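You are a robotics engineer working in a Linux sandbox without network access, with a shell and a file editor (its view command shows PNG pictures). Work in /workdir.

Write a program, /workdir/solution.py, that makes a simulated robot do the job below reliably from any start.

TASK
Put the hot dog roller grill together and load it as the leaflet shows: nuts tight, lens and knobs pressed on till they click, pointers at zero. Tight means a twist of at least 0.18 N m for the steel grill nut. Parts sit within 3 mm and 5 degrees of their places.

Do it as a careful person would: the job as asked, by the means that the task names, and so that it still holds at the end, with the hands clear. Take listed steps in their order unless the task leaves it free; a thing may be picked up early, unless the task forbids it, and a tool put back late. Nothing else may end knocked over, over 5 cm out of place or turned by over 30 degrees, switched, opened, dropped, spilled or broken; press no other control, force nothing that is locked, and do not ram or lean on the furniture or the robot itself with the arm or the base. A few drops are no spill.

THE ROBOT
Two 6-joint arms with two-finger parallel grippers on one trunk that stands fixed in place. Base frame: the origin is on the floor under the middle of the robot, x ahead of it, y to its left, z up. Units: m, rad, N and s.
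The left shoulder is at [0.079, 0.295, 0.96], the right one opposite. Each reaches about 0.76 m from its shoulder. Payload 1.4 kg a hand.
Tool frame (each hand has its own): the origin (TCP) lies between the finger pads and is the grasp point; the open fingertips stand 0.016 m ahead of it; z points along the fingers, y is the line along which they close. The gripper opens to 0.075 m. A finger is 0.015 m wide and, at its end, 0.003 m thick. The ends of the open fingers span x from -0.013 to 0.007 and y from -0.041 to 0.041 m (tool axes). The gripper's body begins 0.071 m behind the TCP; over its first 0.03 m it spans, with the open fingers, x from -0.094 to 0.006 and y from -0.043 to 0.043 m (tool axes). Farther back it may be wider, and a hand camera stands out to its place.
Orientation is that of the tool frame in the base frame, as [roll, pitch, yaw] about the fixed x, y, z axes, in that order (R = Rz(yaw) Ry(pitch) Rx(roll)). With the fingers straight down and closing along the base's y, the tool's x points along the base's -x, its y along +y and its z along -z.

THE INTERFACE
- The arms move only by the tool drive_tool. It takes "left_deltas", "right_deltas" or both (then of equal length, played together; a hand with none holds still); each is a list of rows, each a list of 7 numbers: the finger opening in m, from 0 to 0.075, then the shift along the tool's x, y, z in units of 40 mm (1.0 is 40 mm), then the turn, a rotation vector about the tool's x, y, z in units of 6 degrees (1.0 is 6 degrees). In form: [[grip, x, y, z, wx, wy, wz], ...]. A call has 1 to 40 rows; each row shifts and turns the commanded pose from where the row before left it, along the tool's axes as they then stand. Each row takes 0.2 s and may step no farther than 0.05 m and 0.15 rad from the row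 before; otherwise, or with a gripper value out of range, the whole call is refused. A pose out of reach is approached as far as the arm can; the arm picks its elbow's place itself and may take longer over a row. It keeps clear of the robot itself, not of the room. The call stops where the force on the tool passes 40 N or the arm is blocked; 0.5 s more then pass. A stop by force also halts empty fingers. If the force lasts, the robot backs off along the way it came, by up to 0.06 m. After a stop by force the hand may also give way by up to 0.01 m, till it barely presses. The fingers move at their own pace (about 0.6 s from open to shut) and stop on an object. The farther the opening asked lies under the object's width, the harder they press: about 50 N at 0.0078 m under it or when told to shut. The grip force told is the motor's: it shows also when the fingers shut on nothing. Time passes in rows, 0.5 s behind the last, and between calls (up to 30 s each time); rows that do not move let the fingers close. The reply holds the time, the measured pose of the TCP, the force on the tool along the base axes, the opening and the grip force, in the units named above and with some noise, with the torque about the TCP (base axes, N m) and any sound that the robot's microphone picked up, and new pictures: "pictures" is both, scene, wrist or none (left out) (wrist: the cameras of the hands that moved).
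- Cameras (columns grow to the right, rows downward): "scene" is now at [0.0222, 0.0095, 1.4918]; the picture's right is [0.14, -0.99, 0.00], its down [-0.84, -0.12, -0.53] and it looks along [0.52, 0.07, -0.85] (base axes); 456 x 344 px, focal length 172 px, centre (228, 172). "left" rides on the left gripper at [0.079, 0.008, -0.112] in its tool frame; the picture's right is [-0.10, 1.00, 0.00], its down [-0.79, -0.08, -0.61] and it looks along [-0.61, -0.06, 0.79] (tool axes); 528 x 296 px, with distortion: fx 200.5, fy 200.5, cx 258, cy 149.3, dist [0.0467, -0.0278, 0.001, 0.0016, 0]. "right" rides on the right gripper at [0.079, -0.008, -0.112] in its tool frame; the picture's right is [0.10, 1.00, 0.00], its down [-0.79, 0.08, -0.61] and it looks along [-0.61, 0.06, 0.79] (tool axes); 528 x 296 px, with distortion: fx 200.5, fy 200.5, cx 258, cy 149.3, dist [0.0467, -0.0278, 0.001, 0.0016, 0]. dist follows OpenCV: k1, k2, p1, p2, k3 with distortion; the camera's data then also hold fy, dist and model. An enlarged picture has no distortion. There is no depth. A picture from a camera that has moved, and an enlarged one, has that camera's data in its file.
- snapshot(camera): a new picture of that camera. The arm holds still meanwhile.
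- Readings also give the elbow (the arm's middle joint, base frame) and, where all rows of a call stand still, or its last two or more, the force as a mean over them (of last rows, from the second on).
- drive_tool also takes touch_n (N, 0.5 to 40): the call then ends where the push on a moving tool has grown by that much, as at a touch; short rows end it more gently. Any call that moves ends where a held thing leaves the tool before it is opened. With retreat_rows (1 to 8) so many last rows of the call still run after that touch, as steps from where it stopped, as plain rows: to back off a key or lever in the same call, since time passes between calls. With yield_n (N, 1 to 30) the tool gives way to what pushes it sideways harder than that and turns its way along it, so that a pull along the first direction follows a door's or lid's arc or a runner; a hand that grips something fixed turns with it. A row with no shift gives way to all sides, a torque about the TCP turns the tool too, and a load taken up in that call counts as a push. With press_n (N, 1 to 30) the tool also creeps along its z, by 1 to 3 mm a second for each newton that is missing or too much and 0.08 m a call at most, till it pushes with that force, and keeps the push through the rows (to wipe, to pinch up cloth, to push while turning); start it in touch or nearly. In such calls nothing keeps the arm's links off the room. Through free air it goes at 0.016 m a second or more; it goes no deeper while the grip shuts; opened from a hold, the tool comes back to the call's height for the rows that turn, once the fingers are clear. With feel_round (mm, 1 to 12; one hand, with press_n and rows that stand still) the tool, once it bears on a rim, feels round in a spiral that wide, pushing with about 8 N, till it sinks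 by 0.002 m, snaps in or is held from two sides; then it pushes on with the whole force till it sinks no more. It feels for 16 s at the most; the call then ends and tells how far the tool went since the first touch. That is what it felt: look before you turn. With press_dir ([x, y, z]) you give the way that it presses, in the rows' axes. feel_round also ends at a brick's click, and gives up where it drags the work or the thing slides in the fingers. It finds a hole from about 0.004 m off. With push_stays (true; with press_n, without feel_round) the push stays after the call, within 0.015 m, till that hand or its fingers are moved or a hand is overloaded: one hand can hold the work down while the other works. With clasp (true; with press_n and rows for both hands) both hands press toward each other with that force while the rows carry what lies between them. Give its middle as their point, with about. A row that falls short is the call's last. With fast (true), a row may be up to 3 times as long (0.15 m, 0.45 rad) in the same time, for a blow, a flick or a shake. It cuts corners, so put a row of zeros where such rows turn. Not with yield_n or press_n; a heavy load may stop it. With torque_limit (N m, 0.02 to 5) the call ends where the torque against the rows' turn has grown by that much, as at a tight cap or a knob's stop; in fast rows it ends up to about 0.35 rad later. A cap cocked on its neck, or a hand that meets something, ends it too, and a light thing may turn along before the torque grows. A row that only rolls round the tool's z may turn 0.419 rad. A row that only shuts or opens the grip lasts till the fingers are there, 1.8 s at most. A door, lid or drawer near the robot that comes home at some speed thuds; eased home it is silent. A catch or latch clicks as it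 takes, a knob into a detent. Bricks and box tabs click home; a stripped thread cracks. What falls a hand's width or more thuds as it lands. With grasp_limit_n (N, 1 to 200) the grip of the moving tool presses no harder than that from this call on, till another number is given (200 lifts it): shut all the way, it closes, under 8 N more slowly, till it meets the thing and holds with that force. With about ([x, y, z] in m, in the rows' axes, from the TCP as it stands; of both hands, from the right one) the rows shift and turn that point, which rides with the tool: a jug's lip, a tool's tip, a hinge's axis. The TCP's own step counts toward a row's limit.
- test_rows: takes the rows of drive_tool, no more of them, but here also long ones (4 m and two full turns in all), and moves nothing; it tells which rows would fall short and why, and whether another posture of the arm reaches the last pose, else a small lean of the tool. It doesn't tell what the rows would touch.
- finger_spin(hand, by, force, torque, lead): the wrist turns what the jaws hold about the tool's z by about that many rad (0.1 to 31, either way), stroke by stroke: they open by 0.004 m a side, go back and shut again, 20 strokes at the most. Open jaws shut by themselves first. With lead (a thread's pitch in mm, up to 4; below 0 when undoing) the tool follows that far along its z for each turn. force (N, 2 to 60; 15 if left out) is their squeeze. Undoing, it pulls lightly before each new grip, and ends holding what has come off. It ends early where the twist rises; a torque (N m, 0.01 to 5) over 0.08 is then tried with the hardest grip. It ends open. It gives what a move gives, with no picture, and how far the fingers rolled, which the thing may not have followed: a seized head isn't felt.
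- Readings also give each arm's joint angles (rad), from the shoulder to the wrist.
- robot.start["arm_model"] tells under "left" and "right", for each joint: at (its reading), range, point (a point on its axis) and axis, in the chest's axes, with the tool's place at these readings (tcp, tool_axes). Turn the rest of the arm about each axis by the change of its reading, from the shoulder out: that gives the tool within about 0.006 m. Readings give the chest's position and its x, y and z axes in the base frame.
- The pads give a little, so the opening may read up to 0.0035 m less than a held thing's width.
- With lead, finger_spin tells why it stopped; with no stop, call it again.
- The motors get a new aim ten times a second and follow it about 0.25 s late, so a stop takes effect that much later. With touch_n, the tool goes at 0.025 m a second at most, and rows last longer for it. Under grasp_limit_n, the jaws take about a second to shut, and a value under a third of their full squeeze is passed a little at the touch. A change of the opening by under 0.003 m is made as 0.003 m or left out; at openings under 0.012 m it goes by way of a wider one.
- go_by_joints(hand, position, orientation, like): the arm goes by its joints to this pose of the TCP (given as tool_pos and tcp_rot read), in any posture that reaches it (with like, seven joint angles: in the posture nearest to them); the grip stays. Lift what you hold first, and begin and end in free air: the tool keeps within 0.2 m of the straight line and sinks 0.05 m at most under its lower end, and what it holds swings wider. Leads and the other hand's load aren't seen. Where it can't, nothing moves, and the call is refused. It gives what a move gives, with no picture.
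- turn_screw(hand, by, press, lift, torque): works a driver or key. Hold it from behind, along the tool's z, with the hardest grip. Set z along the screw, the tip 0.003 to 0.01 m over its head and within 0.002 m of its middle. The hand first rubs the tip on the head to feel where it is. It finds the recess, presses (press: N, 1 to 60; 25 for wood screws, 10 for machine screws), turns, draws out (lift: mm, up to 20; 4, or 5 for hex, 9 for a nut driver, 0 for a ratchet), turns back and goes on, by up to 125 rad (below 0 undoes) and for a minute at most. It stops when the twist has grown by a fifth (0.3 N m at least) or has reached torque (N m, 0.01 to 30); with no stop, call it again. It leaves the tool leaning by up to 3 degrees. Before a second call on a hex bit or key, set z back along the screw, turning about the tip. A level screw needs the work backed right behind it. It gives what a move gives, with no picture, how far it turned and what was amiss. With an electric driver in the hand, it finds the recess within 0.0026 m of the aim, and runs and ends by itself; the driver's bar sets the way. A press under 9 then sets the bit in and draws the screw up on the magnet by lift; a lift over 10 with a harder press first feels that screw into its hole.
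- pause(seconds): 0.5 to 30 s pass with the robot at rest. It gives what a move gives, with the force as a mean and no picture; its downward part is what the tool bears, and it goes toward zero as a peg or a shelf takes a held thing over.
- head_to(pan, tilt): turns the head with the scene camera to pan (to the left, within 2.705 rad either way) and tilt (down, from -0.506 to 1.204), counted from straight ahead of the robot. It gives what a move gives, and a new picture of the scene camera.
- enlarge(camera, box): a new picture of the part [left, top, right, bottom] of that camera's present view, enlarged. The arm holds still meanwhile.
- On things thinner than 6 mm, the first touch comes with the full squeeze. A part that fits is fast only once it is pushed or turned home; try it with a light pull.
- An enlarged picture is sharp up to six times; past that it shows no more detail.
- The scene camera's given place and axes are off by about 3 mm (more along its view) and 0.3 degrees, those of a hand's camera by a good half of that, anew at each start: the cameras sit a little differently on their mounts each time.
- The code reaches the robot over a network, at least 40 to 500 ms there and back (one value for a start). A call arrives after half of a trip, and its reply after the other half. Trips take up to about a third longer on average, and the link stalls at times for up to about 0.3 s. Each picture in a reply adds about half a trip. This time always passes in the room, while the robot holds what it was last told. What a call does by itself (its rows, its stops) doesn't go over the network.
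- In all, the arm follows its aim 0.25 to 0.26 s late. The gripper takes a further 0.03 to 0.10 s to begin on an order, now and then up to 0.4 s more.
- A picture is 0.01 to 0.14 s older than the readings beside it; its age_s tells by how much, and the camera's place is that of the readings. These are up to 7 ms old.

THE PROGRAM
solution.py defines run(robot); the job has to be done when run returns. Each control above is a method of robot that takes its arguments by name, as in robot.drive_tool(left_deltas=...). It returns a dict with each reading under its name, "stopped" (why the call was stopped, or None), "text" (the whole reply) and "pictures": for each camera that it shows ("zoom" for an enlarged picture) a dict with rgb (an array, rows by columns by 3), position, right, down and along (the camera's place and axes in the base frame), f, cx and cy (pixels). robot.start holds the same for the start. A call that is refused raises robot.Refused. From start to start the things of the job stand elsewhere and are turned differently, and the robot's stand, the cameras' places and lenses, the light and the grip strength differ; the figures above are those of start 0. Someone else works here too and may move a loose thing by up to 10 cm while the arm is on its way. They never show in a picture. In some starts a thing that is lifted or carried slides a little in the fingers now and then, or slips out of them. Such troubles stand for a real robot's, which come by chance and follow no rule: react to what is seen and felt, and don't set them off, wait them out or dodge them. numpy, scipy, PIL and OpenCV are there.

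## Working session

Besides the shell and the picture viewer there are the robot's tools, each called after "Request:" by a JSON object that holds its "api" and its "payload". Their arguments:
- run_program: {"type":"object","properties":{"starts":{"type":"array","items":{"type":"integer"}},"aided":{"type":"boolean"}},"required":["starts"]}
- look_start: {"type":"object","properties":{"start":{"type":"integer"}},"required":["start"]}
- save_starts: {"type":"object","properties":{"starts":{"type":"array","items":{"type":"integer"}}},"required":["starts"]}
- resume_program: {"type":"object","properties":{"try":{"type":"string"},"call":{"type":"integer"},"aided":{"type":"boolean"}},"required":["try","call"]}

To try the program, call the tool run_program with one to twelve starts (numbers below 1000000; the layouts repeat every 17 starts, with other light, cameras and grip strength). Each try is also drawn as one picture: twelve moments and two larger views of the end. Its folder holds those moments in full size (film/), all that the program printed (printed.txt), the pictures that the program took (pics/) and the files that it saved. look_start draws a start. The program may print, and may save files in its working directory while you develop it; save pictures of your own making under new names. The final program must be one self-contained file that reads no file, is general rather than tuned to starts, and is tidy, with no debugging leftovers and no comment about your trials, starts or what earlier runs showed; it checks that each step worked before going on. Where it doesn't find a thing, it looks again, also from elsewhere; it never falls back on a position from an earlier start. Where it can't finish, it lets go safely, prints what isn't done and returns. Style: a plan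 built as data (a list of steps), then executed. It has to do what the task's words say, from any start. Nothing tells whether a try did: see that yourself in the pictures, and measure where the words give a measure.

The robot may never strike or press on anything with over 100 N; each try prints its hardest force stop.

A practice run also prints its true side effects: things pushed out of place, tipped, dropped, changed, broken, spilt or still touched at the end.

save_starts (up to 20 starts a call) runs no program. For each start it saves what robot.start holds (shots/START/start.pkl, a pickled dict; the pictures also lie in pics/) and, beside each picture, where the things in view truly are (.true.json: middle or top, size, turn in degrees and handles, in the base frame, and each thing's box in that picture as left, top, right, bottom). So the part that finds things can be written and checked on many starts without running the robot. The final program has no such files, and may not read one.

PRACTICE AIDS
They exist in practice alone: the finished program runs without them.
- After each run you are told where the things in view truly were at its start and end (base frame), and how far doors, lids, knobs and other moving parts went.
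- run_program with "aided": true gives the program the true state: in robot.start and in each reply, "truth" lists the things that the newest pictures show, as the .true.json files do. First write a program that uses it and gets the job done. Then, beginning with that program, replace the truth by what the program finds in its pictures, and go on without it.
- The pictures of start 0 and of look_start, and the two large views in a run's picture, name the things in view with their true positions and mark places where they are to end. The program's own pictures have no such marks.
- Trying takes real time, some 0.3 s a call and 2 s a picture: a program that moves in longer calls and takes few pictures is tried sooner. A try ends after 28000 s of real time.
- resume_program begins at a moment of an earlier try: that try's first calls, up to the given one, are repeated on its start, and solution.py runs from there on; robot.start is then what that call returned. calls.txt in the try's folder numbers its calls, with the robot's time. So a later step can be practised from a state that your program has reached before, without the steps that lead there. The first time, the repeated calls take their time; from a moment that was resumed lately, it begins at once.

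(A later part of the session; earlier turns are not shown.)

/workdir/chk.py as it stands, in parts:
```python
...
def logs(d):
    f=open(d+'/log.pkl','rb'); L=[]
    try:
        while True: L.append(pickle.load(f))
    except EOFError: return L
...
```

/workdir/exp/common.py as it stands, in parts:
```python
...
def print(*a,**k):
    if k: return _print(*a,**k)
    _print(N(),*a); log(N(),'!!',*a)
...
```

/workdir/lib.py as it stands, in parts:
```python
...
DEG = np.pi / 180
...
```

Request:
{"api": "run_program", "payload": {"starts": [20,22,25,29]}}

```text
start 20: the program ran to its end; ended at 1527 s after 761 calls; force stops 0; side effects: none; picture: runs/020_start20/film.png
truly, at the start (base frame, m): roller grill middle [0.569, -0.035, 0.795], turned -90.0 degrees; black drip pan middle [0.753, -0.339, 0.748], turned 167.0 degrees; grill roller middle [0.474, 0.353, 0.76], turned -2.0 degrees; grill roller middle [0.472, 0.303, 0.76], turned -2.0 degrees; grill roller middle [0.47, 0.253, 0.76], turned -2.0 degrees; grill roller middle [0.469, 0.203, 0.76], turned -2.0 degrees; grill roller middle [0.467, 0.152, 0.76], turned -2.0 degrees; axle cover middle [0.649, 0.364, 0.746], turned 173.0 degrees; axle cover middle [0.773, 0.347, 0.746], turned 77.0 degrees; splash guard middle [0.482, -0.463, 0.782], turned 1.0 degrees; smoked wiener middle [0.475, -0.217, 0.756], turned 2.0 degrees; smoked wiener middle [0.476, -0.267, 0.756], turned 2.0 degrees; smoked wiener middle [0.478, -0.32, 0.756], turned 2.0 degrees; smoked wiener middle [0.48, -0.367, 0.756], turned 2.0 degrees; steel grill nut middle [0.4, 0.088, 0.749], turned -24.0 degrees; grill knob middle [0.43, 0.03, 0.751], turned -86.0 degrees
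truly, at the end (base frame, m): roller grill middle [0.569, -0.035, 0.795], turned -90.0 degrees; black drip pan middle [0.596, -0.035, 0.793], turned -90.0 degrees; grill roller middle [0.565, -0.035, 0.816], turned -90.0 degrees; grill roller middle [0.596, -0.036, 0.816], turned -90.0 degrees; grill roller middle [0.535, -0.036, 0.816], turned -90.0 degrees; grill roller middle [0.626, -0.036, 0.816], turned -90.0 degrees; grill roller middle [0.656, -0.035, 0.816], turned -90.0 degrees; axle cover middle [0.595, -0.148, 0.831], turned 90.0 degrees; axle cover middle [0.595, 0.077, 0.831], turned 90.0 degrees; splash guard middle [0.51, -0.036, 0.825], turned 90.0 degrees; smoked wiener middle [0.55, -0.037, 0.83], turned 90.0 degrees; smoked wiener middle [0.581, -0.038, 0.83], turned 90.0 degrees; smoked wiener middle [0.611, -0.035, 0.83], turned 90.0 degrees; smoked wiener middle [0.641, -0.036, 0.83], turned 90.0 degrees; steel grill nut middle [0.596, -0.147, 0.846], turned -107.0 degrees; grill knob middle [0.482, 0.02, 0.796], turned -89.0 degrees
#14 [1, 4, 2, 5, 2, 2, 1, 1]
#221 left axle cover: the axle cover isn't where it was
#264 right axle cover: the fingers missed the axle cover
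#516 lens: no hand gets hold of the lens
#517 lens: no hand gets hold of the lens
#518 lens: no hand gets hold of the lens
#519 lens: no hand gets hold of the lens
#520 lens: no hand gets hold of the lens
#521 lens: no hand gets hold of the lens
#522 lens: no hand gets hold of the lens
#523 lens: no hand gets hold of the lens
#524 GAVE UP lens it went wrong too often
#761 END t 1526 cpu 112

start 22: the program ran to its end; ended at 1618 s after 949 calls; force stops 0; side effects: none; picture: runs/020_start22/film.png
truly, at the start (base frame, m): roller grill middle [0.419, -0.335, 0.795], turned -90.0 degrees; black drip pan middle [0.585, -0.667, 0.748], turned -58.0 degrees; grill roller middle [0.337, 0.062, 0.76], turned 3.0 degrees; grill roller middle [0.339, 0.012, 0.76], turned 3.0 degrees; grill roller middle [0.342, -0.038, 0.76], turned 3.0 degrees; grill roller middle [0.344, -0.088, 0.76], turned 3.0 degrees; grill roller middle [0.347, -0.14, 0.76], turned 3.0 degrees; axle cover middle [0.515, -0.03, 0.746], turned 3.0 degrees; axle cover middle [0.645, 0.036, 0.746], turned 152.0 degrees; splash guard middle [0.378, -0.766, 0.782], turned 3.0 degrees; smoked wiener middle [0.383, -0.512, 0.756], turned -5.0 degrees; smoked wiener middle [0.379, -0.562, 0.756], turned -5.0 degrees; smoked wiener middle [0.374, -0.614, 0.756], turned -5.0 degrees; smoked wiener middle [0.37, -0.661, 0.756], turned -5.0 degrees; steel grill nut middle [0.241, -0.194, 0.749], turned -99.0 degrees; grill knob middle [0.242, -0.271, 0.751], turned 106.0 degrees
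truly, at the end (base frame, m): roller grill middle [0.419, -0.335, 0.795], turned -90.0 degrees; black drip pan middle [0.448, -0.334, 0.793], turned -90.0 degrees; grill roller middle [0.385, -0.335, 0.816], turned -90.0 degrees; grill roller middle [0.416, -0.336, 0.816], turned -90.0 degrees; grill roller middle [0.446, -0.335, 0.816], turned -90.0 degrees; grill roller middle [0.476, -0.335, 0.816], turned -90.0 degrees; grill roller middle [0.507, -0.336, 0.816], turned -90.0 degrees; axle cover middle [0.445, -0.223, 0.831], turned -90.0 degrees; axle cover middle [0.445, -0.447, 0.831], turned 90.0 degrees; splash guard middle [0.36, -0.335, 0.825], turned -90.0 degrees; smoked wiener middle [0.401, -0.335, 0.83], turned -90.0 degrees; smoked wiener middle [0.491, -0.335, 0.83], turned 90.0 degrees; smoked wiener middle [0.461, -0.335, 0.83], turned -90.0 degrees; smoked wiener middle [0.431, -0.336, 0.83], turned -90.0 degrees; steel grill nut middle [0.446, -0.447, 0.846], turned -64.0 degrees; grill knob middle [0.332, -0.39, 0.796], turned -91.0 degrees
#15 [1, 4, 2, 5, 2, 2, 1, 1]
#52 drip pan: the drip pan sits 3.1 mm and 0.7 degrees off
#63 drip pan: the fingers don't get down to the drip pan
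#74 drip pan: the fingers don't get down to the drip pan
#85 drip pan: the fingers don't get down to the drip pan
#97 drip pan: the fingers missed the drip pan
#143 drip pan: no drip pan is to be seen
#176 drip pan: no drip pan is to be seen
#209 drip pan: no drip pan is to be seen
#210 GAVE UP drip pan it went wrong too often
#216 roller 1: stopped in row 5 (right hand): the held thing left the tool; the commanded pose is now the measured one
#309 roller 4: stopped in row 5 (right hand): the held thing left the tool; the commanded pose is now the measured one
#517 right nut: the nut isn't where it was
#700 left knob: the knob doesn't go into its place
#823 wiener 1: the wiener sits 5.5 mm and 1.0 degrees off
#923 wiener 4: the wiener sits 5.0 mm and 0.1 degrees off
#949 END t 1618 cpu 134

start 25: the program ran to its end; ended at 1344 s after 741 calls; force stops 0; side effects: none; picture: runs/020_start25/film.png
truly, at the start (base frame, m): roller grill middle [0.549, 0.026, 0.795], turned -89.0 degrees; black drip pan middle [0.752, -0.342, 0.748], turned -168.0 degrees; grill roller middle [0.498, 0.423, 0.76], turned -2.0 degrees; grill roller middle [0.497, 0.373, 0.76], turned -2.0 degrees; grill roller middle [0.495, 0.323, 0.76], turned -2.0 degrees; grill roller middle [0.494, 0.273, 0.76], turned -2.0 degrees; grill roller middle [0.492, 0.221, 0.76], turned -2.0 degrees; axle cover middle [0.671, 0.334, 0.746], turned -7.0 degrees; axle cover middle [0.748, 0.289, 0.746], turned -175.0 degrees; splash guard middle [0.507, -0.402, 0.782], turned -11.0 degrees; smoked wiener middle [0.499, -0.177, 0.756], turned 1.0 degrees; smoked wiener middle [0.5, -0.227, 0.756], turned 1.0 degrees; smoked wiener middle [0.502, -0.28, 0.756], turned 1.0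 degrees; smoked wiener middle [0.503, -0.327, 0.756], turned 1.0 degrees; steel grill nut middle [0.383, 0.143, 0.749], turned -79.0 degrees; grill knob middle [0.385, 0.033, 0.751], turned 146.0 degrees
truly, at the end (base frame, m): roller grill middle [0.549, 0.026, 0.795], turned -89.0 degrees; black drip pan middle [0.574, 0.025, 0.793], turned -89.0 degrees; grill roller middle [0.515, 0.026, 0.816], turned -89.0 degrees; grill roller middle [0.545, 0.025, 0.816], turned -89.0 degrees; grill roller middle [0.636, 0.028, 0.816], turned -89.0 degrees; grill roller middle [0.605, 0.027, 0.816], turned -89.0 degrees; grill roller middle [0.575, 0.026, 0.816], turned -89.0 degrees; axle cover middle [0.572, 0.139, 0.831], turned -88.0 degrees; axle cover middle [0.578, -0.085, 0.831], turned -88.0 degrees; splash guard middle [0.49, 0.026, 0.825], turned 92.0 degrees; smoked wiener middle [0.621, 0.026, 0.83], turned 91.0 degrees; smoked wiener middle [0.59, 0.026, 0.83], turned 91.0 degrees; smoked wiener middle [0.53, 0.022, 0.83], turned 91.0 degrees; smoked wiener middle [0.56, 0.025, 0.83], turned 91.0 degrees; steel grill nut middle [0.578, -0.085, 0.846], turned -160.0 degrees; grill knob middle [0.463, -0.031, 0.796], turned -93.0 degrees
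#14 [1, 4, 2, 5, 2, 2, 1, 1]
#639 wiener 1: the wiener sits 3.2 mm and 0.4 degrees off
#643 wiener 1: no hand gets hold of the wiener
#644 wiener 1: no hand gets hold of the wiener
#645 wiener 1: no hand gets hold of the wiener
#646 wiener 1: no hand gets hold of the wiener
#647 wiener 1: no hand gets hold of the wiener
#648 wiener 1: no hand gets hold of the wiener
#649 wiener 1: no hand gets hold of the wiener
#650 GAVE UP wiener 1 it went wrong too often
#704 wiener 4: stopped in row 8 (right hand): the held thing left the tool; the commanded pose is now the measured one
#741 END t 1344 cpu 109

start 29: the program ran to its end; ended at 1353 s after 756 calls; force stops 0; side effects: none; picture: runs/020_start29/film.png
truly, at the start (base frame, m): roller grill middle [0.57, 0.115, 0.795], turned -90.0 degrees; black drip pan middle [0.678, -0.215, 0.748], turned -164.0 degrees; grill roller middle [0.489, 0.483, 0.76], turned -1.0 degrees; grill roller middle [0.489, 0.433, 0.76], turned -1.0 degrees; grill roller middle [0.488, 0.383, 0.76], turned -1.0 degrees; grill roller middle [0.488, 0.333, 0.76], turned -1.0 degrees; grill roller middle [0.487, 0.282, 0.76], turned -1.0 degrees; axle cover middle [0.752, 0.513, 0.746], turned -137.0 degrees; axle cover middle [0.438, 0.564, 0.746], turned -93.0 degrees; splash guard middle [0.449, -0.303, 0.782], turned -3.0 degrees; smoked wiener middle [0.459, -0.073, 0.756], turned -5.0 degrees; smoked wiener middle [0.455, -0.123, 0.756], turned -5.0 degrees; smoked wiener middle [0.45, -0.175, 0.756], turned -5.0 degrees; smoked wiener middle [0.447, -0.222, 0.756], turned -5.0 degrees; steel grill nut middle [0.385, 0.228, 0.749], turned -11.0 degrees; grill knob middle [0.39, 0.169, 0.751], turned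 -60.0 degrees
truly, at the end (base frame, m): roller grill middle [0.569, 0.115, 0.795], turned -90.0 degrees; black drip pan middle [0.596, 0.116, 0.793], turned -90.0 degrees; grill roller middle [0.566, 0.115, 0.816], turned -90.0 degrees; grill roller middle [0.596, 0.115, 0.816], turned -90.0 degrees; grill roller middle [0.626, 0.114, 0.816], turned -90.0 degrees; grill roller middle [0.657, 0.115, 0.816], turned -90.0 degrees; grill roller middle [0.536, 0.115, 0.816], turned -90.0 degrees; axle cover middle [0.597, 0.003, 0.831], turned -89.0 degrees; axle cover middle [0.65, 0.282, 0.804], turned -161.0 degrees; splash guard middle [0.509, 0.115, 0.825], turned 90.0 degrees; smoked wiener middle [0.642, 0.116, 0.83], turned -90.0 degrees; smoked wiener middle [0.611, 0.117, 0.83], turned -90.0 degrees; smoked wiener middle [0.581, 0.115, 0.83], turned -90.0 degrees; smoked wiener middle [0.551, 0.112, 0.83], turned 90.0 degrees; steel grill nut middle [0.596, 0.003, 0.846], turned -116.0 degrees; grill knob middle [0.482, 0.17, 0.796], turned -90.0 degrees
#14 [1, 4, 2, 5, 2, 2, 1, 1]
#36 drip pan: the drip pan is loose in the fingers
#756 END t 1352 cpu 99
```

```bash
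cd /workdir; d=runs/020_start29; grep -n "== STEP\|REALIGN\|!!\|>> \|<< \|HEARD\|STOPPED" $d/trace.txt | cut -d: -f2- | cut -c1-190 | awk '/STEP left axle/,/STEP lens/' | grep -v wring
```

```text
#222 == STEP left axle cover t 337 cpu 53
#222 >> pick axle cover left cost 3.5 hold [14 0 21] tilt 35 lean 0 [-132.7 448.9 0.0] yaw 176.6
#231  REALIGN l False False [8.0 -6.7 5.9 -0.8 -1.8 -1.0] -> [8.0 -6.6 5.7 -0.8 -1.8 -1.0] 0.8s
#245 << lower True [24.5 113.1 81.3] yaw 0.1
#250 << check axle cover share 0.29 n 166 off [0.2 -1.9 1.4 -0.4 3.6 1.7] sd [0.46 0.57 0.38 0.36 0.30 0.48]
#250 == STEP right axle cover t 378 cpu 57
#250 >> pull axle cover left cost 4.2 tilt 55 push 0 [181.3 397.8 0.4] yaw 132.5 way [-42 -66 -0] to [169.7 357.0 0.3] yaw 169.7
#262 >> find_again axle cover [169.7 357.0 0.3] yaw 169.7
#264 << sight axle cover [156.5 341.0 0.3] yaw 150.4
#264 << pull [169.7 357.0 0.3] yaw 169.7
#264 >> pick axle cover left cost 7.8 hold [-52 0 20] tilt 45 lean 0 [156.5 341.0 0.3] yaw 150.4
#282 << lower True [27.7 -111.5 85.1] yaw 0.1
#287 << check axle cover share 0.82 n 145 off [0.2 -0.2 0.6 0.2 0.2 -0.4] sd [0.39 0.14 0.17 0.29 0.10 0.12]
#287 == STEP left nut t 442 cpu 64
#287 >> pick nut left cost 2.1 hold [-5 0 23] tilt 25 lean 0 [-159.8 -112.0 -0.2] yaw -0.0
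#310 << lower True [27.4 111.7 102.1] yaw -10.0
#315 << check nut share 0.66 n 156 off [-0.1 0.2 -0.6 -0.1 -0.2 0.0] sd [0.29 0.15 0.26 0.49 0.37 0.01]
#359 STOPPED stopped in row 6 (left hand): the torque grew by the amount asked; the commanded pose is now the measured one
#380 << check nut share 0.65 n 120 off [-0.0 0.1 0.1 0.2 0.1 0.0] sd [0.29 0.20 0.28 0.42 0.40 0.01]
#380 == STEP right nut t 685 cpu 69
#380 >> pick nut left cost 3.1 hold [-9 0 23] tilt 40 lean 0 [-184.7 113.1 -0.1] yaw -0.0
#382  REALIGN l True False [-2.1 2.6 -1.7 0.7 0.1 -0.1] -> [-0.5 2.9 -0.9 0.5 0.1 0.2] 0.9s
#397 << lower True [26.4 -112.4 103.1] yaw -29.9
#402 << check nut share 0.65 n 145 off [0.1 -0.1 0.1 -0.2 0.0 0.0] sd [0.26 0.19 0.17 0.36 0.33 0.01]
#469 STOPPED stopped in row 10 (left hand): the torque grew by the amount asked; the commanded pose is now the measured one
#481 STOPPED stopped in row 4 (left hand): the torque grew by the amount asked; the commanded pose is now the measured one
#496 << check nut share 0.67 n 108 off [-0.0 -0.0 0.2 -0.0 -0.2 0.0] sd [0.36 0.13 0.21 0.40 0.29 0.01]
#496 == STEP lens t 987 cpu 74
```

View /workdir/runs/020_start29/film.png

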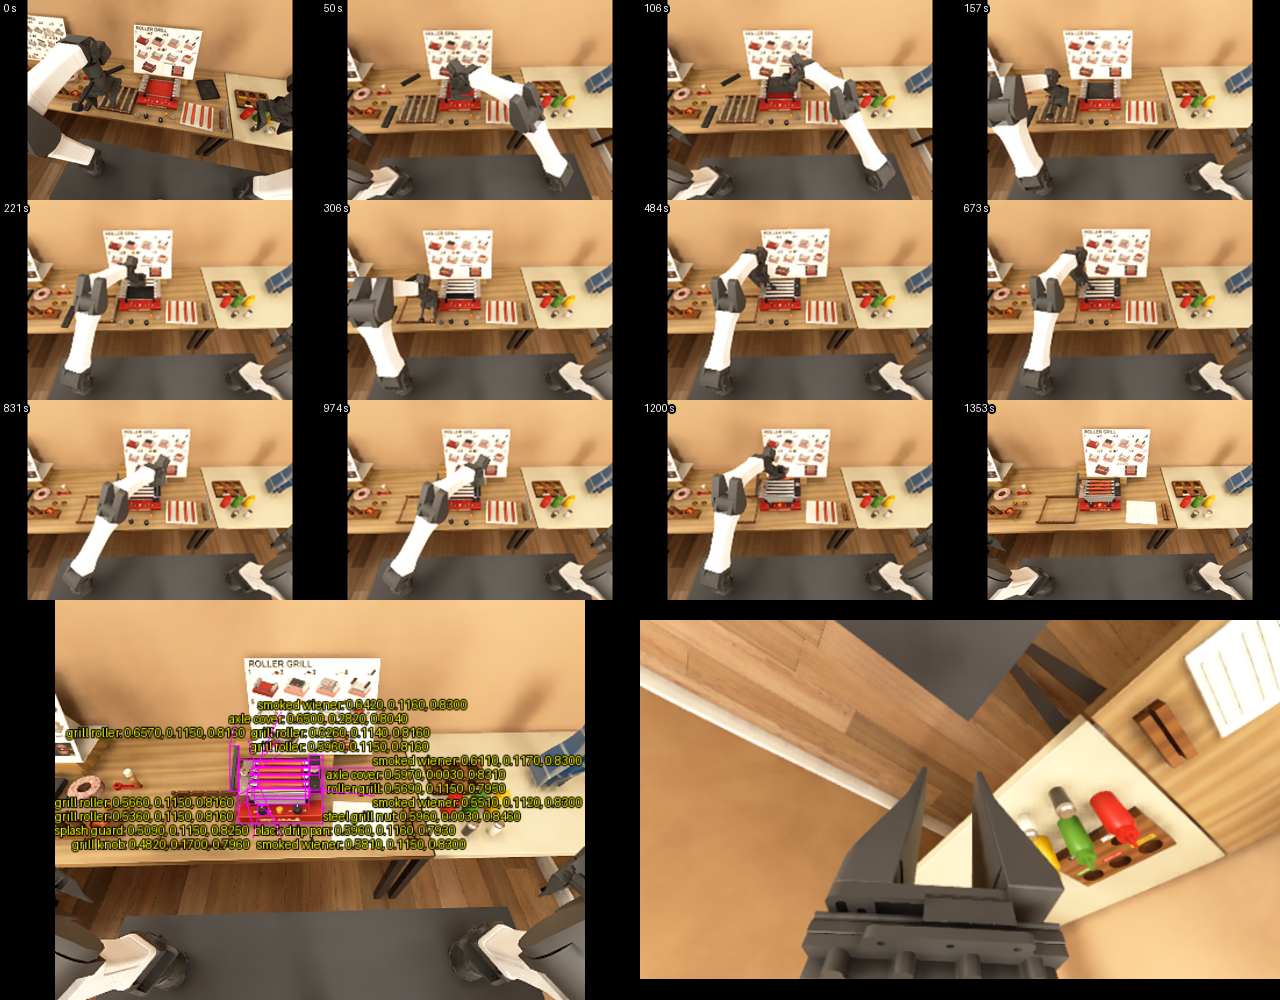

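```bash
cd /workdir; d=runs/020_start29; awk '/STEP left axle/,/STEP right axle/' $d/trace.txt | cut -c1-200; ls $d | grep "o_02[2-5]"; cat mont.py | head -20
```

```text
#222 == STEP left axle cover t 337 cpu 53
#222 >> pick axle cover left cost 3.5 hold [14 0 21] tilt 35 lean 0 [-132.7 448.9 0.0] yaw 176.6
#223  swing l q [-38 35 103 11 71 -35] miss [-2.4 -1.2 -3.2 -0.5 0.1 0.8] t 344
#224 SEE l cover ok share 0.36 n 151 off [1.6 1.1 -0.1 -0.0 -0.0 -0.5] sd [0.50 0.13 0.34 0.44 0.32 0.16] tool [-0.5 -0.3 0.1 0.0 0.0 0.0] 0.4s
#225   mv l way [-1 1 -29] miss [-1.7 -1.2 -3.3 -0.3 0.1 0.1] lead [0 0 0] F [-0.2 0.0 -0.5] M [-0.03 0.02 0.00] w 72.2
#226   mv l way [-2 -1 -23] miss [0.7 -0.3 -0.7 -0.2 0.1 0.1] lead [-1 -1 -2] F [0.6 -0.1 -0.6] M [-0.01 0.02 -0.01] w 72.2
#227  jaws l 0.0 -> 39.0 f 59 moved [-0.0 -0.5 -0.7 -0.2 0.0 -0.2] F [0.6 -1.1 -0.4]
#228   mv l way [-0 0 35] miss [3.8 1.6 5.5 0.4 -0.9 -0.2] lead [0 0 0] F [0.3 0.2 -1.5] M [0.01 0.05 -0.01] w 39.0
#229 SEE l cover FAIL share 0.06 n 153 off [-0.1 -0.2 -0.5 0.1 0.9 -0.7] sd [0.81 0.28 0.47 1.29 0.32 0.25] tool [0.0 0.0 0.0 0.0 0.0 0.0] 0.4s
#229 SEE l cover FAIL share 0.12 n 199 off [-0.4 -0.2 14.6 0.3 -1.1 1.2] sd [0.28 0.31 0.37 0.72 0.32 0.29] tool [0.0 0.0 0.0 0.0 0.0 0.0] 0.2s
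#231  REALIGN l False False [8.0 -6.7 5.9 -0.8 -1.8 -1.0] -> [8.0 -6.6 5.7 -0.8 -1.8 -1.0] 0.8s
#231  swing l q [9 42 70 33 96 4] miss [8.0 -6.6 5.7 -0.8 -1.8 -1.0] t 357
#232 SEE l cover FAIL share 0.25 n 131 off [2.9 1.0 -17.1 -0.4 -1.2 -1.7] sd [0.76 0.27 0.48 1.35 0.30 0.26] tool [0.0 0.0 0.0 0.0 0.0 0.0] 0.3s
#232 SEE l cover ok share 0.49 n 183 off [-2.2 0.0 -12.9 0.1 30.3 1.2] sd [0.25 0.55 0.19 0.29 0.08 0.36] tool [-0.0 0.0 -0.0 -0.0 -0.0 0.0] 0.2s
#232 SEE l grill ok share 0.84 n 56 off [0.1 -0.7 0.2 -0.1 -0.0 -0.1] sd [0.54 0.23 0.43 0.14 0.12 0.17] tool [-0.2 0.6 -0.1 0.1 0.0 0.1] 0.1s
#233   mv l way [-12 -7 4] miss [-0.4 -1.2 5.3 -0.1 -1.1 -0.6] lead [0 0 0] F [1.2 -0.3 0.0] M [-0.01 0.11 0.01] w 39.0
#234   mv l way [-0 -1 -1] miss [1.3 0.7 0.1 0.2 -0.5 0.2] lead [-0 -1 4] F [0.8 -0.7 -1.1] M [0.03 0.11 0.02] w 39.0
#235   mv l way [1 1 0] miss [0.3 0.1 -1.1 0.1 0.2 0.1] lead [1 -0 4] F [0.2 0.3 -0.6] M [-0.01 0.09 -0.01] w 39.0
#236 SEE l cover FAIL share 0.25 n 175 off [0.8 0.0 1.3 -0.1 -9.3 0.1] sd [0.48 0.49 0.16 0.12 0.13 0.41] tool [0.0 0.0 0.0 0.0 0.0 0.0] 0.4s
#236 SEE l cover ok share 0.40 n 152 off [-1.5 0.1 9.2 -0.0 -3.2 -0.0] sd [0.46 0.54 0.10 0.12 0.09 0.44] tool [-0.0 -0.0 0.0 -0.0 0.0 0.0] 0.2s
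#236 SEE l grill ok share 0.70 n 178 off [1.4 0.7 0.6 0.0 -0.2 0.1] sd [0.38 0.14 0.17 0.07 0.09 0.09] tool [-0.6 -0.6 -0.7 -0.0 0.2 -0.1] 0.3s
#237   mv l way [4 1 -12] miss [1.6 0.9 -3.5 -0.1 0.7 0.3] lead [1 -0 4] F [-1.8 1.1 -0.3] M [-0.02 0.04 0.00] w 39.0
#238   mv l way [2 1 -4] miss [1.0 0.8 -1.2 -0.0 -0.0 0.2] lead [2 0 2] F [-0.5 -0.1 -0.5] M [0.01 0.00 0.03] w 39.0
#239   mv l way [1 1 -1] miss [-0.2 1.1 -0.5 -0.0 -0.0 0.2] lead [2 1 1] F [-2.9 0.7 -1.0] M [0.01 0.03 -0.02] w 39.0
#240   mv l way [-0 1 -1] miss [-0.2 0.6 -0.9 -0.0 -0.0 0.1] lead [2 1 1] F [-0.2 0.8 -0.6] M [-0.01 0.04 0.00] w 39.0
#241   mv l way [-0 1 -11] miss [-4.1 1.5 -8.0 0.2 1.2 0.2] lead [2 1 1] F [-1.7 0.8 0.5] M [0.01 -0.01 0.02] w 39.0 push [0.0 0.0 0.0]
#242   mv l way [-4 2 -7] miss [-3.0 0.2 -2.9 0.2 0.8 0.1] lead [2 1 1] F [-0.5 -1.1 1.4] M [0.02 -0.17 0.03] w 39.0 push [-0.0 -0.0 -1.2]
#243   mv l way [-3 0 -7] miss [1.0 -0.6 3.5 -0.1 -0.5 0.1] lead [2 1 1] F [0.1 0.7 -0.7] M [0.02 0.02 0.03] w 39.0 push [-0.0 -0.0 -1.2]
#244   mv l way [1 -1 -7] miss [-0.6 -0.5 -1.6 0.1 0.2 0.0] lead [2 1 1] F [-1.3 0.0 0.1] M [0.01 -0.10 0.00] w 39.0 push [-0.0 -0.0 -1.2]
#245   mv l way [-1 -0 -7] miss [1.7 -1.1 3.7 -0.1 -0.7 -0.1] lead [2 1 1] F [-0.4 -0.6 -0.3] M [0.00 0.00 0.03] w 39.0 push [-0.0 -0.0 -1.2]
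#245 << lower True [24.5 113.1 81.3] yaw 0.1
#247  jaws l 72.0 -> 72.2 f 0 moved [0.1 0.0 0.0 0.0 -0.0 0.0] F [-0.8 0.2 0.6]
#248   mv l way [0 0 35] miss [1.0 0.2 5.0 -0.0 -0.3 0.1] lead [0 0 0] F [0.4 0.9 -1.2] M [-0.05 -0.02 0.04] w 72.2
#249 SEE l grill ok share 0.72 n 65 off [-0.0 0.1 0.2 -0.0 -0.0 -0.0] sd [0.49 0.23 0.18 0.08 0.12 0.11] tool [-0.0 -0.1 -0.2 0.0 0.0 0.0] 0.1s
#250 OVER share 0.70 n 611 off [0.5 0.1 -0.5 0.0 -0.2 -0.1]
#250 << check axle cover share 0.29 n 166 off [0.2 -1.9 1.4 -0.4 3.6 1.7] sd [0.46 0.57 0.38 0.36 0.30 0.48]
#250 == STEP right axle cover t 378 cpu 57
o_0221_grill.jpg
o_0222_check0.jpg
o_0222_check1.jpg
o_0224_cover.jpg
o_0229_cover.jpg
o_0232_cover.jpg
o_0232_grill.jpg
o_0236_cover.jpg
o_0236_grill.jpg
o_0249_grill.jpg
o_0250_check0.jpg
o_0250_check1.jpg
o_0252_cover.jpg
import sys, cv2, numpy as np
def mont(files, out, cols=2, scale=1.0, label=True):
    ims=[]
    for f in files:
        im = cv2.imread(f) if isinstance(f,str) else f
        if scale!=1: im=cv2.resize(im,None,fx=scale,fy=scale,interpolation=cv2.INTER_CUBIC if scale>1 else cv2.INTER_AREA)
        if label and isinstance(f,str): cv2.putText(im,'/'.join(f.split('/')[-3:]).replace('/pics','').replace('.png',''),(3,12),0,0.4,(0,255,0),1)
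        ims.append(im)
    h=max(i.shape[0] for i in ims); w=max(i.shape[1] for i in ims)
    rows=(len(ims)+cols-1)//cols
    M=np.zeros((rows*h,cols*w,3),np.uint8)
    for k,i in enumerate(ims):
        r,c=divmod(k,cols); M[r*h:r*h+i.shape[0],c*w:c*w+i.shape[1]]=i
    cv2.imwrite(out,M)
if __name__=='__main__':
    mont(sys.argv[4:], sys.argv[1], int(sys.argv[2]), float(sys.argv[3]))
```

```bash
cd /workdir; d=runs/020_start29; python3 mont.py v/a.png 2 0.8 $d/o_0224_cover.jpg $d/o_0229_cover.jpg $d/o_0232_cover.jpg $d/o_0236_cover.jpg $d/o_0250_check0.jpg $d/o_0250_check1.jpg
```

```text
(no output)
```

View /workdir/v/a.png

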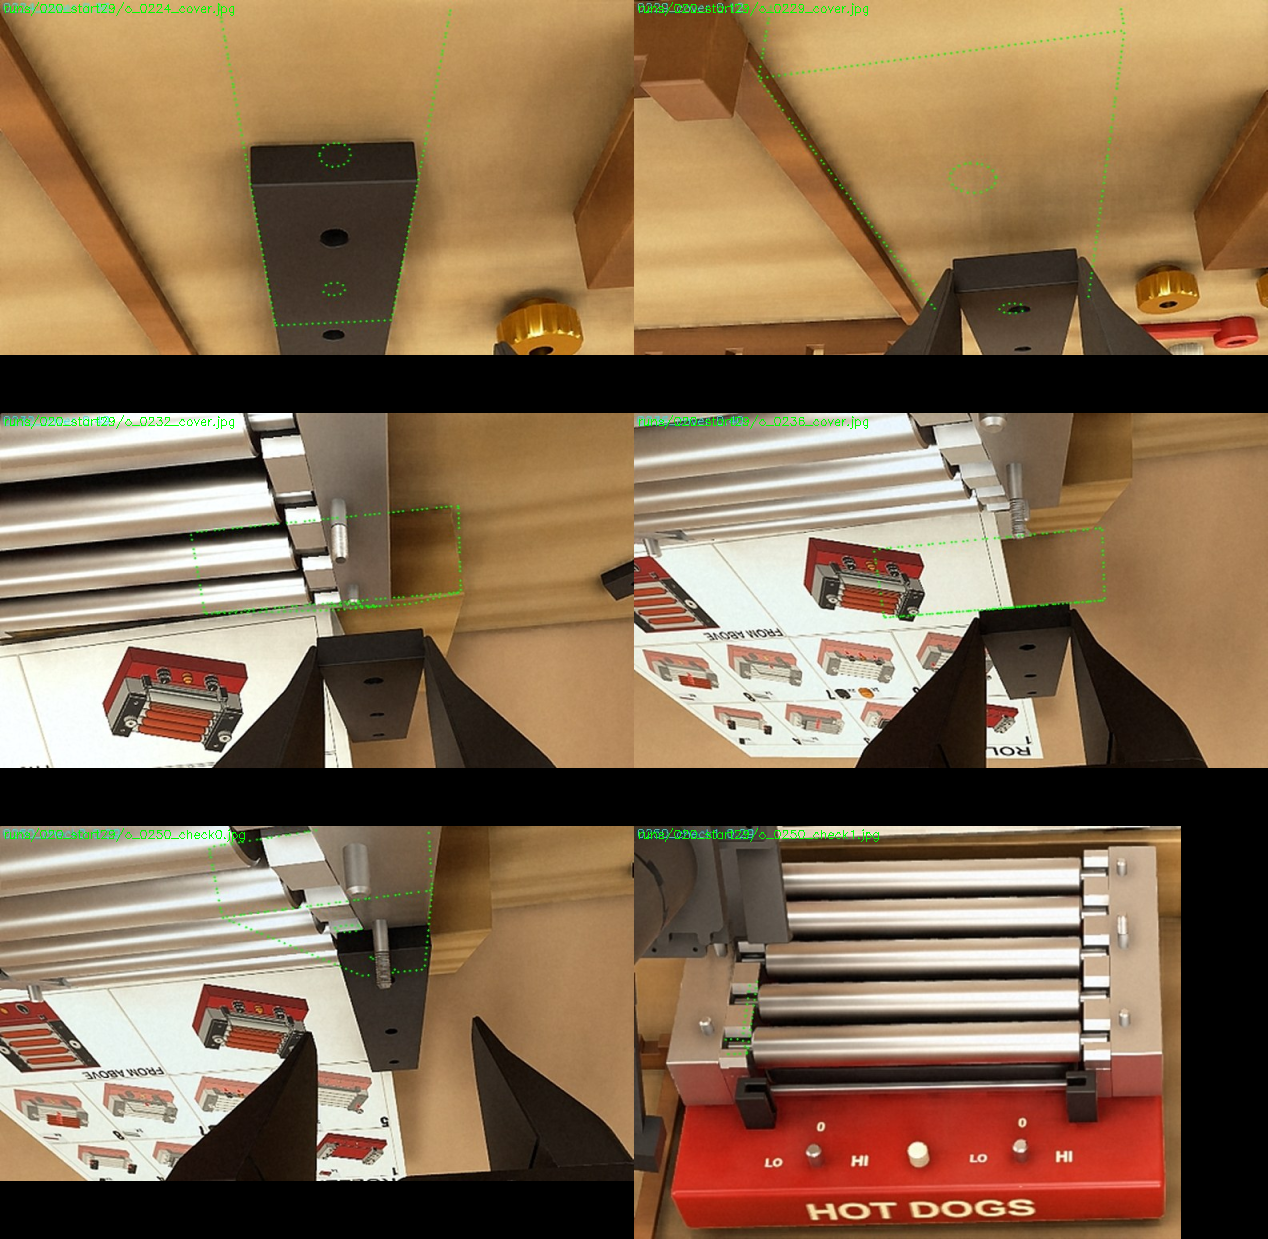

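```bash
cd /workdir; cat > t2.py <<'EOF'
import glob,re,collections,numpy as np,sys
D=collections.defaultdict(list)
for d in sorted(sum([glob.glob(f'runs/{p}*') for p in sys.argv[1:]],[])):
    held=False
    for l in open(d+'/trace.txt'):
        if '>> pick' in l or '>> pull' in l: first=True
        m=re.match(r'#(\d+) SEE (\w) (\w+) (ok|FAIL) share ([\d.]+) n (\d+)',l)
        if m and m[3] not in('grill','fingers'):
            D[(m[3],'thing' if first else 'held')].append((float(m[5]),d[5:8]+'_'+d.split('start')[1]+'#'+m[1])); first=False
        m=re.match(r'#(\d+) << check ([\w ]+) share ([\d.]+) n (\d+)',l)
        if m: D[(m[2].split()[-1],'check')].append((float(m[3]),d[5:8]+'_'+d.split('start')[1]+'#'+m[1]))
for k in sorted(D):
    v=sorted(D[k]); print(k,len(v),'med %.2f'%np.median([x for x,_ in v]),' '.join(f'{x:.2f}:{n}' for x,n in v[:5]))
EOF
python3 t2.py 019 020
```

```text
('cover', 'check') 16 med 0.76 0.29:020_29#250 0.65:020_22#389 0.71:020_22#421 0.71:020_25#280 0.72:019_24#333
('cover', 'held') 65 med 0.74 0.06:020_29#229 0.12:020_29#229 0.25:020_29#232 0.25:020_29#236 0.40:020_29#236
('cover', 'thing') 31 med 0.79 0.04:020_20#221 0.36:020_29#224 0.72:020_25#237 0.73:019_23#235 0.73:020_22#391
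('guard', 'check') 7 med 0.69 0.60:019_17#744 0.67:020_20#643 0.69:019_24#710 0.69:020_29#634 0.72:020_22#801
('guard', 'held') 66 med 0.65 0.38:019_19#873 0.40:019_19#869 0.41:019_19#895 0.42:019_19#881 0.43:019_19#898
('guard', 'thing') 9 med 0.74 0.50:019_24#685 0.59:019_17#720 0.60:020_29#608 0.70:020_20#602 0.74:020_25#590
('knob', 'check') 27 med 0.68 0.56:019_17#706 0.57:019_17#624 0.60:019_24#599 0.64:019_17#718 0.64:020_22#758
('knob', 'held') 146 med 0.72 0.49:019_17#691 0.59:019_17#693 0.61:019_17#696 0.61:019_23#1158 0.62:019_23#941
('knob', 'thing') 21 med 0.68 0.04:019_19#676 0.60:019_17#686 0.63:020_20#564 0.64:019_19#639 0.67:019_17#542
('lens', 'check') 14 med 0.83 0.73:019_17#540 0.75:019_24#570 0.78:019_19#637 0.80:019_24#557 0.80:020_25#490
('lens', 'held') 21 med 0.89 0.75:019_24#538 0.76:020_22#623 0.77:019_23#553 0.80:019_23#558 0.82:020_22#626
('lens', 'thing') 7 med 0.87 0.77:019_19#600 0.84:020_22#613 0.85:020_25#465 0.87:019_23#547 0.88:019_17#500
('nut', 'check') 33 med 0.58 0.23:019_19#598 0.48:019_23#544 0.50:020_22#544 0.51:020_22#610 0.52:019_17#497
('nut', 'held') 48 med 0.75 0.58:019_23#466 0.63:019_17#405 0.64:019_23#370 0.64:020_22#532 0.67:019_23#464
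('nut', 'thing') 17 med 0.66 0.05:020_22#517 0.59:019_23#362 0.62:019_23#458 0.64:019_17#396 0.64:020_29#383
('pan', 'check') 7 med 0.77 0.65:019_23#51 0.67:019_17#73 0.73:019_24#76 0.77:020_20#76 0.78:020_22#52
('pan', 'held') 37 med 0.74 0.52:019_24#36 0.55:019_24#59 0.56:019_17#58 0.56:019_23#36 0.61:019_23#29
('pan', 'thing') 19 med 0.81 0.60:019_23#24 0.63:019_19#26 0.63:019_19#42 0.68:019_17#46 0.68:019_19#82
('roller', 'check') 40 med 0.76 0.45:020_22#300 0.46:019_19#134 0.49:020_22#248 0.50:019_19#167 0.50:020_22#276
('roller', 'held') 123 med 0.67 0.46:020_22#257 0.47:020_22#260 0.48:020_22#237 0.50:020_22#327 0.52:019_19#179
('roller', 'thing') 42 med 0.68 0.44:020_25#96 0.47:020_22#319 0.54:020_22#343 0.57:020_22#302 0.59:019_17#196
('wiener', 'check') 22 med 0.78 0.62:020_22#896 0.66:020_22#872 0.71:020_22#945 0.72:020_25#696 0.73:020_22#823
('wiener', 'held') 90 med 0.78 0.00:020_20#685 0.09:020_25#725 0.37:020_22#841 0.50:019_24#724 0.57:020_22#909
('wiener', 'thing') 34 med 0.86 0.72:019_17#806 0.74:019_17#795 0.74:020_22#829 0.75:020_22#926 0.77:019_24#825
```

```bash
cd /workdir; d=runs/020_start22; awk '/STEP drip/,/#98 /' $d/trace.txt | grep -v "SEE r grill\|OVER" | cut -c1-170 | sed -n '12,70p'
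```

```text
#29  jaws r 0.0 -> 2.3 f 52 moved [0.0 -1.1 1.7 -0.6 0.1 -0.0] F [-0.1 -1.3 -0.7]
#30   mv r way [-4 -2 35] miss [-1.2 -2.7 6.8 -0.3 -0.3 -0.1] lead [0 0 0] F [0.2 -0.5 -2.1] M [-0.05 0.07 -0.01] w 2.3
#31 SEE r pan ok share 0.69 n 298 off [-0.8 0.6 -0.2 -0.0 0.5 -0.6] sd [0.29 0.10 0.19 0.09 0.15 0.11] tool [-0.1 -0.1 -0.0 -0.0 0.0 0.0] 0.5s
#32  swing r q [5 14 115 49 125 99] miss [4.5 -2.5 1.9 -0.8 -1.2 -0.4] t 71
#33 SEE r pan ok share 0.76 n 278 off [-0.1 0.1 0.0 0.1 0.0 -0.0] sd [0.15 0.15 0.16 0.08 0.12 0.08] tool [-0.0 -0.0 0.0 -0.0 0.0 0.0] 0.4s
#34   mv r way [-4 -2 -16] miss [-0.2 -1.0 -1.0 -0.2 0.2 -0.3] lead [0 0 0] F [-1.4 -0.7 -1.6] M [0.02 0.07 0.01] w 2.3
#35   mv r way [-0 -1 -7] miss [0.4 -0.7 -0.0 -0.2 0.1 -0.2] lead [-0 -1 -1] F [0.5 -0.3 -1.2] M [0.02 0.08 -0.01] w 2.3
#36 SEE r pan ok share 0.78 n 277 off [0.0 -0.0 0.0 -0.0 -0.0 -0.0] sd [0.13 0.13 0.14 0.08 0.09 0.07] tool [0.0 0.0 -0.0 -0.0 -0.0 -0.0] 0.4s
#37 SEE r pan ok share 0.73 n 48 off [-0.2 -1.2 -0.1 -0.0 -0.0 0.1] sd [0.39 0.43 0.57 0.37 0.31 0.27] tool [-0.0 -0.0 -0.0 -0.0 -0.0 -0.0] 0.0s
#38   mv r way [0 -0 -1] miss [0.6 -0.1 0.4 0.1 -0.0 -0.2] lead [-0 -1 -1] F [-0.6 -0.3 -1.4] M [0.04 0.11 0.01] w 2.3
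#39   mv r way [1 -0 -10] miss [0.7 0.0 -0.7 0.1 -0.2 -0.2] lead [-0 -1 -1] F [-0.6 -0.4 -1.0] M [0.03 0.12 0.00] w 2.3 push [0.0 0.0 0.0]
#40   mv r way [1 0 -7] miss [-0.7 -0.1 -1.2 0.1 -0.2 -0.2] lead [-0 -1 -1] F [-0.6 0.4 -1.6] M [-0.04 0.10 0.04] w 2.3 push [-0.0 -0.0 -0.0]
#41   mv r way [-1 -0 -7] miss [-1.1 0.2 -1.1 0.2 -0.2 -0.0] lead [-0 -1 -1] F [-0.3 -0.1 -0.9] M [0.02 0.13 0.01] w 2.3 push [-0.0 -0.0 -0.0]
#42   mv r way [-1 0 -7] miss [-1.1 0.0 -1.4 0.0 -0.1 -0.1] lead [-0 -1 -1] F [0.5 -0.5 -0.6] M [0.02 0.07 -0.03] w 2.3 push [-0.0 -0.0 -0.0]
#43   mv r way [-1 0 -7] miss [-1.3 0.3 -1.0 0.0 -0.1 -0.1] lead [-0 -1 -1] F [-0.1 0.6 -1.0] M [0.00 0.13 0.02] w 2.3 push [-0.0 -0.0 -0.0]
#44   mv r way [-1 0 -7] miss [-1.2 0.4 -1.5 0.0 -0.1 -0.1] lead [-0 -1 -1] F [1.2 0.2 -1.2] M [0.00 0.09 -0.02] w 2.3 push [-0.0 -0.0 -0.0]
#45   mv r way [-1 0 -5] miss [-0.5 0.7 -1.8 0.2 -0.2 0.1] lead [-0 -1 -1] F [-1.0 0.1 -1.6] M [-0.01 0.13 -0.02] w 2.3 push [-0.0 -0.0 -0.0]
#46   mv r way [-1 1 -2] miss [-0.2 0.3 0.3 0.1 0.1 0.2] lead [-0 -1 -1] F [-0.1 -0.4 -0.3] M [0.10 0.09 -0.02] w 2.3 push [-0.0 -0.0 -1.2]
#47   mv r way [-0 0 0] miss [-0.3 -0.1 0.5 -0.0 0.2 0.2] lead [-0 -1 -1] F [0.2 0.0 0.4] M [0.12 0.12 -0.01] w 2.3 push [-0.0 -0.0 -2.4]
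#47 << lower True [26.8 -0.2 44.7] yaw -90.2
#49  jaws r 22.0 -> 22.0 f 0 moved [8.1 0.3 1.4 0.0 -1.9 -0.1] F [1.6 0.7 -0.6]
#50   mv r way [-1 -0 35] miss [2.8 0.5 1.8 0.0 -0.6 -0.0] lead [0 0 0] F [-0.1 -0.4 0.4] M [-0.01 0.01 0.04] w 22.3
#52 << check drip pan share 0.78 n 179 off [-1.8 -1.5 2.1 -0.6 -0.1 -0.2] sd [0.18 0.73 0.25 0.15 0.19 0.14]
#52 !! drip pan: the drip pan sits 3.1 mm and 0.7 degrees off
#52 >> recover {'keep_hold': True}
#54  jaws r 22.3 -> 22.3 f 0 moved [-0.1 0.0 0.0 0.0 0.1 -0.1] F [0.2 -0.1 -0.1]
#55   mv r way [-1 -0 35] miss [2.9 0.4 3.2 0.0 -0.5 0.0] lead [0 0 0] F [-0.2 -0.6 -1.3] M [-0.01 -0.03 0.01] w 22.3
#56 >> pick drip pan right cost 3.8 hold [1 -64 23] tilt 10 lean 0 [24.7 -1.5 47.1] yaw -90.2
#57  swing r q [-20 19 113 47 81 74] miss [1.7 -0.2 0.0 0.1 -0.3 -0.0] t 100
#58 SEE r pan ok share 0.73 n 137 off [-0.5 0.8 -1.0 0.3 -0.2 0.0] sd [0.29 0.16 0.90 0.36 0.81 0.21] tool [0.4 -0.3 0.3 -0.0 -0.1 -0.0] 0.0s
#59   mv r way [2 -0 -26] miss [-0.6 1.2 -1.6 0.4 -0.1 -0.1] lead [0 0 0] F [0.9 0.0 -0.3] M [0.00 0.00 -0.02] w 6.4
#60   mv r way [-0 1 -22] miss [-0.4 0.4 -8.7 0.1 -0.0 -0.1] lead [-0 1 -1] F [-0.5 -1.4 6.2] M [-0.03 0.00 -0.01] w 6.1
#61   mv r way [-0 0 -9] miss [-0.0 0.3 -8.2 -1.0 0.5 -0.0] lead [-1 1 -7] F [-1.8 -1.5 9.6] M [-0.10 0.05 0.01] w 6.1
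#62   mv r way [-0 0 -8] miss [-0.3 0.7 -7.4 -0.8 0.4 0.3] lead [-1 1 -13] F [-3.2 -3.3 13.3] M [-0.10 0.01 -0.04] w 6.1
#63   mv r way [-0 1 -7] miss [-0.2 1.0 -7.2 -0.7 0.4 0.4] lead [-1 2 -15] F [-2.9 -3.0 15.1] M [-0.09 0.04 -0.03] w 6.1
#63 !! drip pan: the fingers don't get down to the drip pan
#63 >> recover {'keep_hold': False}
#65  jaws r 7.0 -> 6.4 f 0 moved [-0.1 0.0 -0.1 0.0 0.0 0.0] F [-0.2 -0.8 1.9]
#66   mv r way [-1 0 35] miss [2.1 -0.9 2.6 -0.3 -0.6 -0.0] lead [0 0 0] F [-0.1 0.4 -1.2] M [0.02 -0.02 0.02] w 6.4
#67 >> pick drip pan right cost 3.9 hold [1 -64 23] tilt 10 lean 0 [24.6 -1.1 46.5] yaw -90.2
#68  swing r q [-20 20 114 47 81 74] miss [2.4 0.3 2.3 -0.5 -0.4 0.1] t 113
#69 SEE r pan ok share 0.82 n 134 off [-3.4 2.9 0.3 0.7 -0.5 0.2] sd [0.28 0.21 1.02 0.35 0.95 0.21] tool [1.3 -1.0 0.1 -0.2 -0.2 -0.1] 0.4s
#70   mv r way [-1 3 -23] miss [0.2 1.7 -2.7 0.2 0.1 -0.2] lead [0 0 0] F [0.0 -0.1 -0.1] M [-0.02 0.04 -0.01] w 6.4
#71   mv r way [1 2 -23] miss [0.2 1.4 -9.1 0.2 0.3 -0.2] lead [0 1 -2] F [-1.9 0.3 6.2] M [-0.08 0.05 0.01] w 6.1
#72   mv r way [0 1 -9] miss [0.1 0.9 -8.2 -0.1 0.2 -0.1] lead [0 2 -8] F [-2.9 -1.8 10.3] M [-0.10 0.00 -0.04] w 6.1
#73   mv r way [0 1 -8] miss [-0.0 0.6 -7.7 -0.2 0.2 -0.1] lead [0 3 -14] F [-2.9 -2.6 14.4] M [-0.15 0.03 -0.04] w 6.1
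#74   mv r way [-0 1 -8] miss [-0.1 0.3 -7.6 -0.2 0.3 -0.1] lead [0 3 -15] F [-4.2 -3.6 13.4] M [-0.10 0.04 -0.05] w 6.1
#74 !! drip pan: the fingers don't get down to the drip pan
#74 >> recover {'keep_hold': True}
#76  jaws r 7.0 -> 6.4 f 0 moved [0.1 -0.0 -0.0 0.0 0.0 -0.0] F [-1.1 0.1 1.5]
#77   mv r way [-1 -0 35] miss [2.6 -0.9 3.1 -0.1 -0.4 0.1] lead [0 0 0] F [-0.9 -0.2 0.0] M [-0.04 0.02 0.02] w 6.4
#78 >> pick drip pan right cost 3.9 hold [1 -64 23] tilt 10 lean 1 [22.8 0.5 47.1] yaw -90.1
#79  swing r q [4 40 81 56 100 -81] miss [1.0 1.8 -1.6 -0.1 -0.0 0.4] t 130
#80 SEE r pan ok share 0.88 n 156 off [1.0 0.3 -2.1 -0.2 -0.8 0.3] sd [0.16 0.12 0.74 0.30 0.76 0.15] tool [-0.3 -0.2 0.6 -0.0 0.1 -0.0] 0.0s
#81   mv r way [3 3 -27] miss [0.3 1.5 -2.8 -0.1 0.4 0.1] lead [0 0 0] F [0.0 0.1 1.0] M [-0.01 0.00 -0.02] w 6.4
#82   mv r way [1 2 -23] miss [0.2 1.2 -7.1 0.5 0.4 -0.0] lead [0 1 -2] F [-1.2 0.5 2.6] M [0.03 0.01 0.02] w 6.4
#83   mv r way [0 1 -7] miss [0.1 1.1 -6.6 0.5 0.2 -0.1] lead [0 2 -7] F [-2.9 0.8 6.2] M [0.06 0.01 0.02] w 6.1
#84   mv r way [0 1 -7] miss [-0.2 0.8 -6.2 0.4 0.2 -0.0] lead [0 3 -12] F [-2.3 0.4 6.9] M [0.05 0.04 0.01] w 6.1
#85   mv r way [-0 1 -6] miss [-0.3 1.0 -6.1 0.5 0.1 0.1] lead [0 3 -15] F [-2.6 1.2 7.4] M [0.05 -0.01 0.00] w 6.1
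```

```bash
cd /workdir; cat > t1.py <<'EOF'
from chk import *
import sys
d=sys.argv[1]; side=sys.argv[2]
for n,name,k,r in logs(d)[int(sys.argv[3]):int(sys.argv[4])+1]:
    if side+'_tool_pos' in r and name!='enlarge':
        rows=np.array(k.get(side+'_deltas',[[0]*7])); print(n,name,len(rows),'sum',(rows[:,1:].sum(0)*[40,40,40,6,6,6]).round(1),'pos',(np.array(r[side+'_tool_pos'])*1e3).round(1),'q',(np.array(r[side+'_joint angles'])/DEG).round(1),'F',r[side+'_contact_force'],'w',r[side+'_gripper_width'])
EOF
python3 t1.py runs/020_start22 right 44 50; grep -h " jaws" runs/020*/trace.txt | awk '{gsub(/\[/,"",$0); if ($4>0 && ($10^2+$11^2+$12^2)>9) print}' | cut -c1-120 | head -30
```

```text
44 drive_tool 3 sum [ 4.6 -0.6  4.1 -0.1  0.  -0.2] pos [ 386.9 -335.5  812.9] q [  4.6  21.6   0.  120.9  37.  125.5  98.8] F [1.2, 0.2, -1.2] w 0.0023
45 drive_tool 2 sum [ 2.  -0.4  2.7 -0.   0.   0. ] pos [ 386.3 -334.7  809.8] q [  4.7  22.1   0.  121.1  36.5 125.5  98.9] F [-1.0, 0.1, -1.6] w 0.0023
46 drive_tool 2 sum [ 2.  -2.6  1.3  0.5  0.4 -0.3] pos [ 386.  -334.   807.8] q [  4.8  22.1   0.  121.6  35.7 125.5  99.2] F [-0.1, -0.4, -0.3] w 0.0023
47 drive_tool 2 sum [ 2.  -2.5  1.3  0.5  0.4 -0.3] pos [ 386.1 -334.2  807.6] q [  4.7  22.1   0.  121.7  35.6 125.4  99.2] F [0.2, 0.0, 0.4] w 0.0023
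48 drive_tool 4 sum [-1.3 -0.5 -1.1 -0.  -0.1 -0.1] pos [ 386.  -334.2  807.7] q [  4.7  22.1   0.  121.7  35.6 125.4  99.2] F [1.2, -0.5, -0.2] w 0.0023
49 drive_tool 1 sum [0. 0. 0. 0. 0. 0.] pos [ 394.1 -334.4  809.6] q [  4.7  22.    0.  121.5  34.  125.6  99.3] F [1.6, 0.7, -0.6] w 0.022
50 drive_tool 5 sum [-19.5  10.8 -30.2  -1.5   0.1   1.1] pos [ 389.9 -334.9  842.6] q [  4.6  17.3   0.  118.9  42.  125.6  99.4] F [-0.1, -0.4, 0.4] w 0.0223
#667  jaws r 26.4 -> 25.9 f 0 moved 2.8 1.0 1.5 0.2 -0.8 0.1] F 0.2 -0.3 0.7]
#689  jaws r 26.4 -> 26.7 f 0 moved 2.3 1.2 3.4 0.4 -0.8 0.0] F -0.1 0.1 0.4]
#49  jaws r 22.0 -> 22.0 f 0 moved 8.1 0.3 1.4 0.0 -1.9 -0.1] F 1.6 0.7 -0.6]
#660  jaws l 29.2 -> 29.6 f 0 moved 3.1 -0.5 2.9 -0.2 -1.1 0.1] F 1.0 -0.3 -0.4]
#749  jaws r 29.2 -> 29.6 f 0 moved 2.5 1.6 2.8 0.6 -0.9 0.0] F 2.0 0.4 1.8]
```

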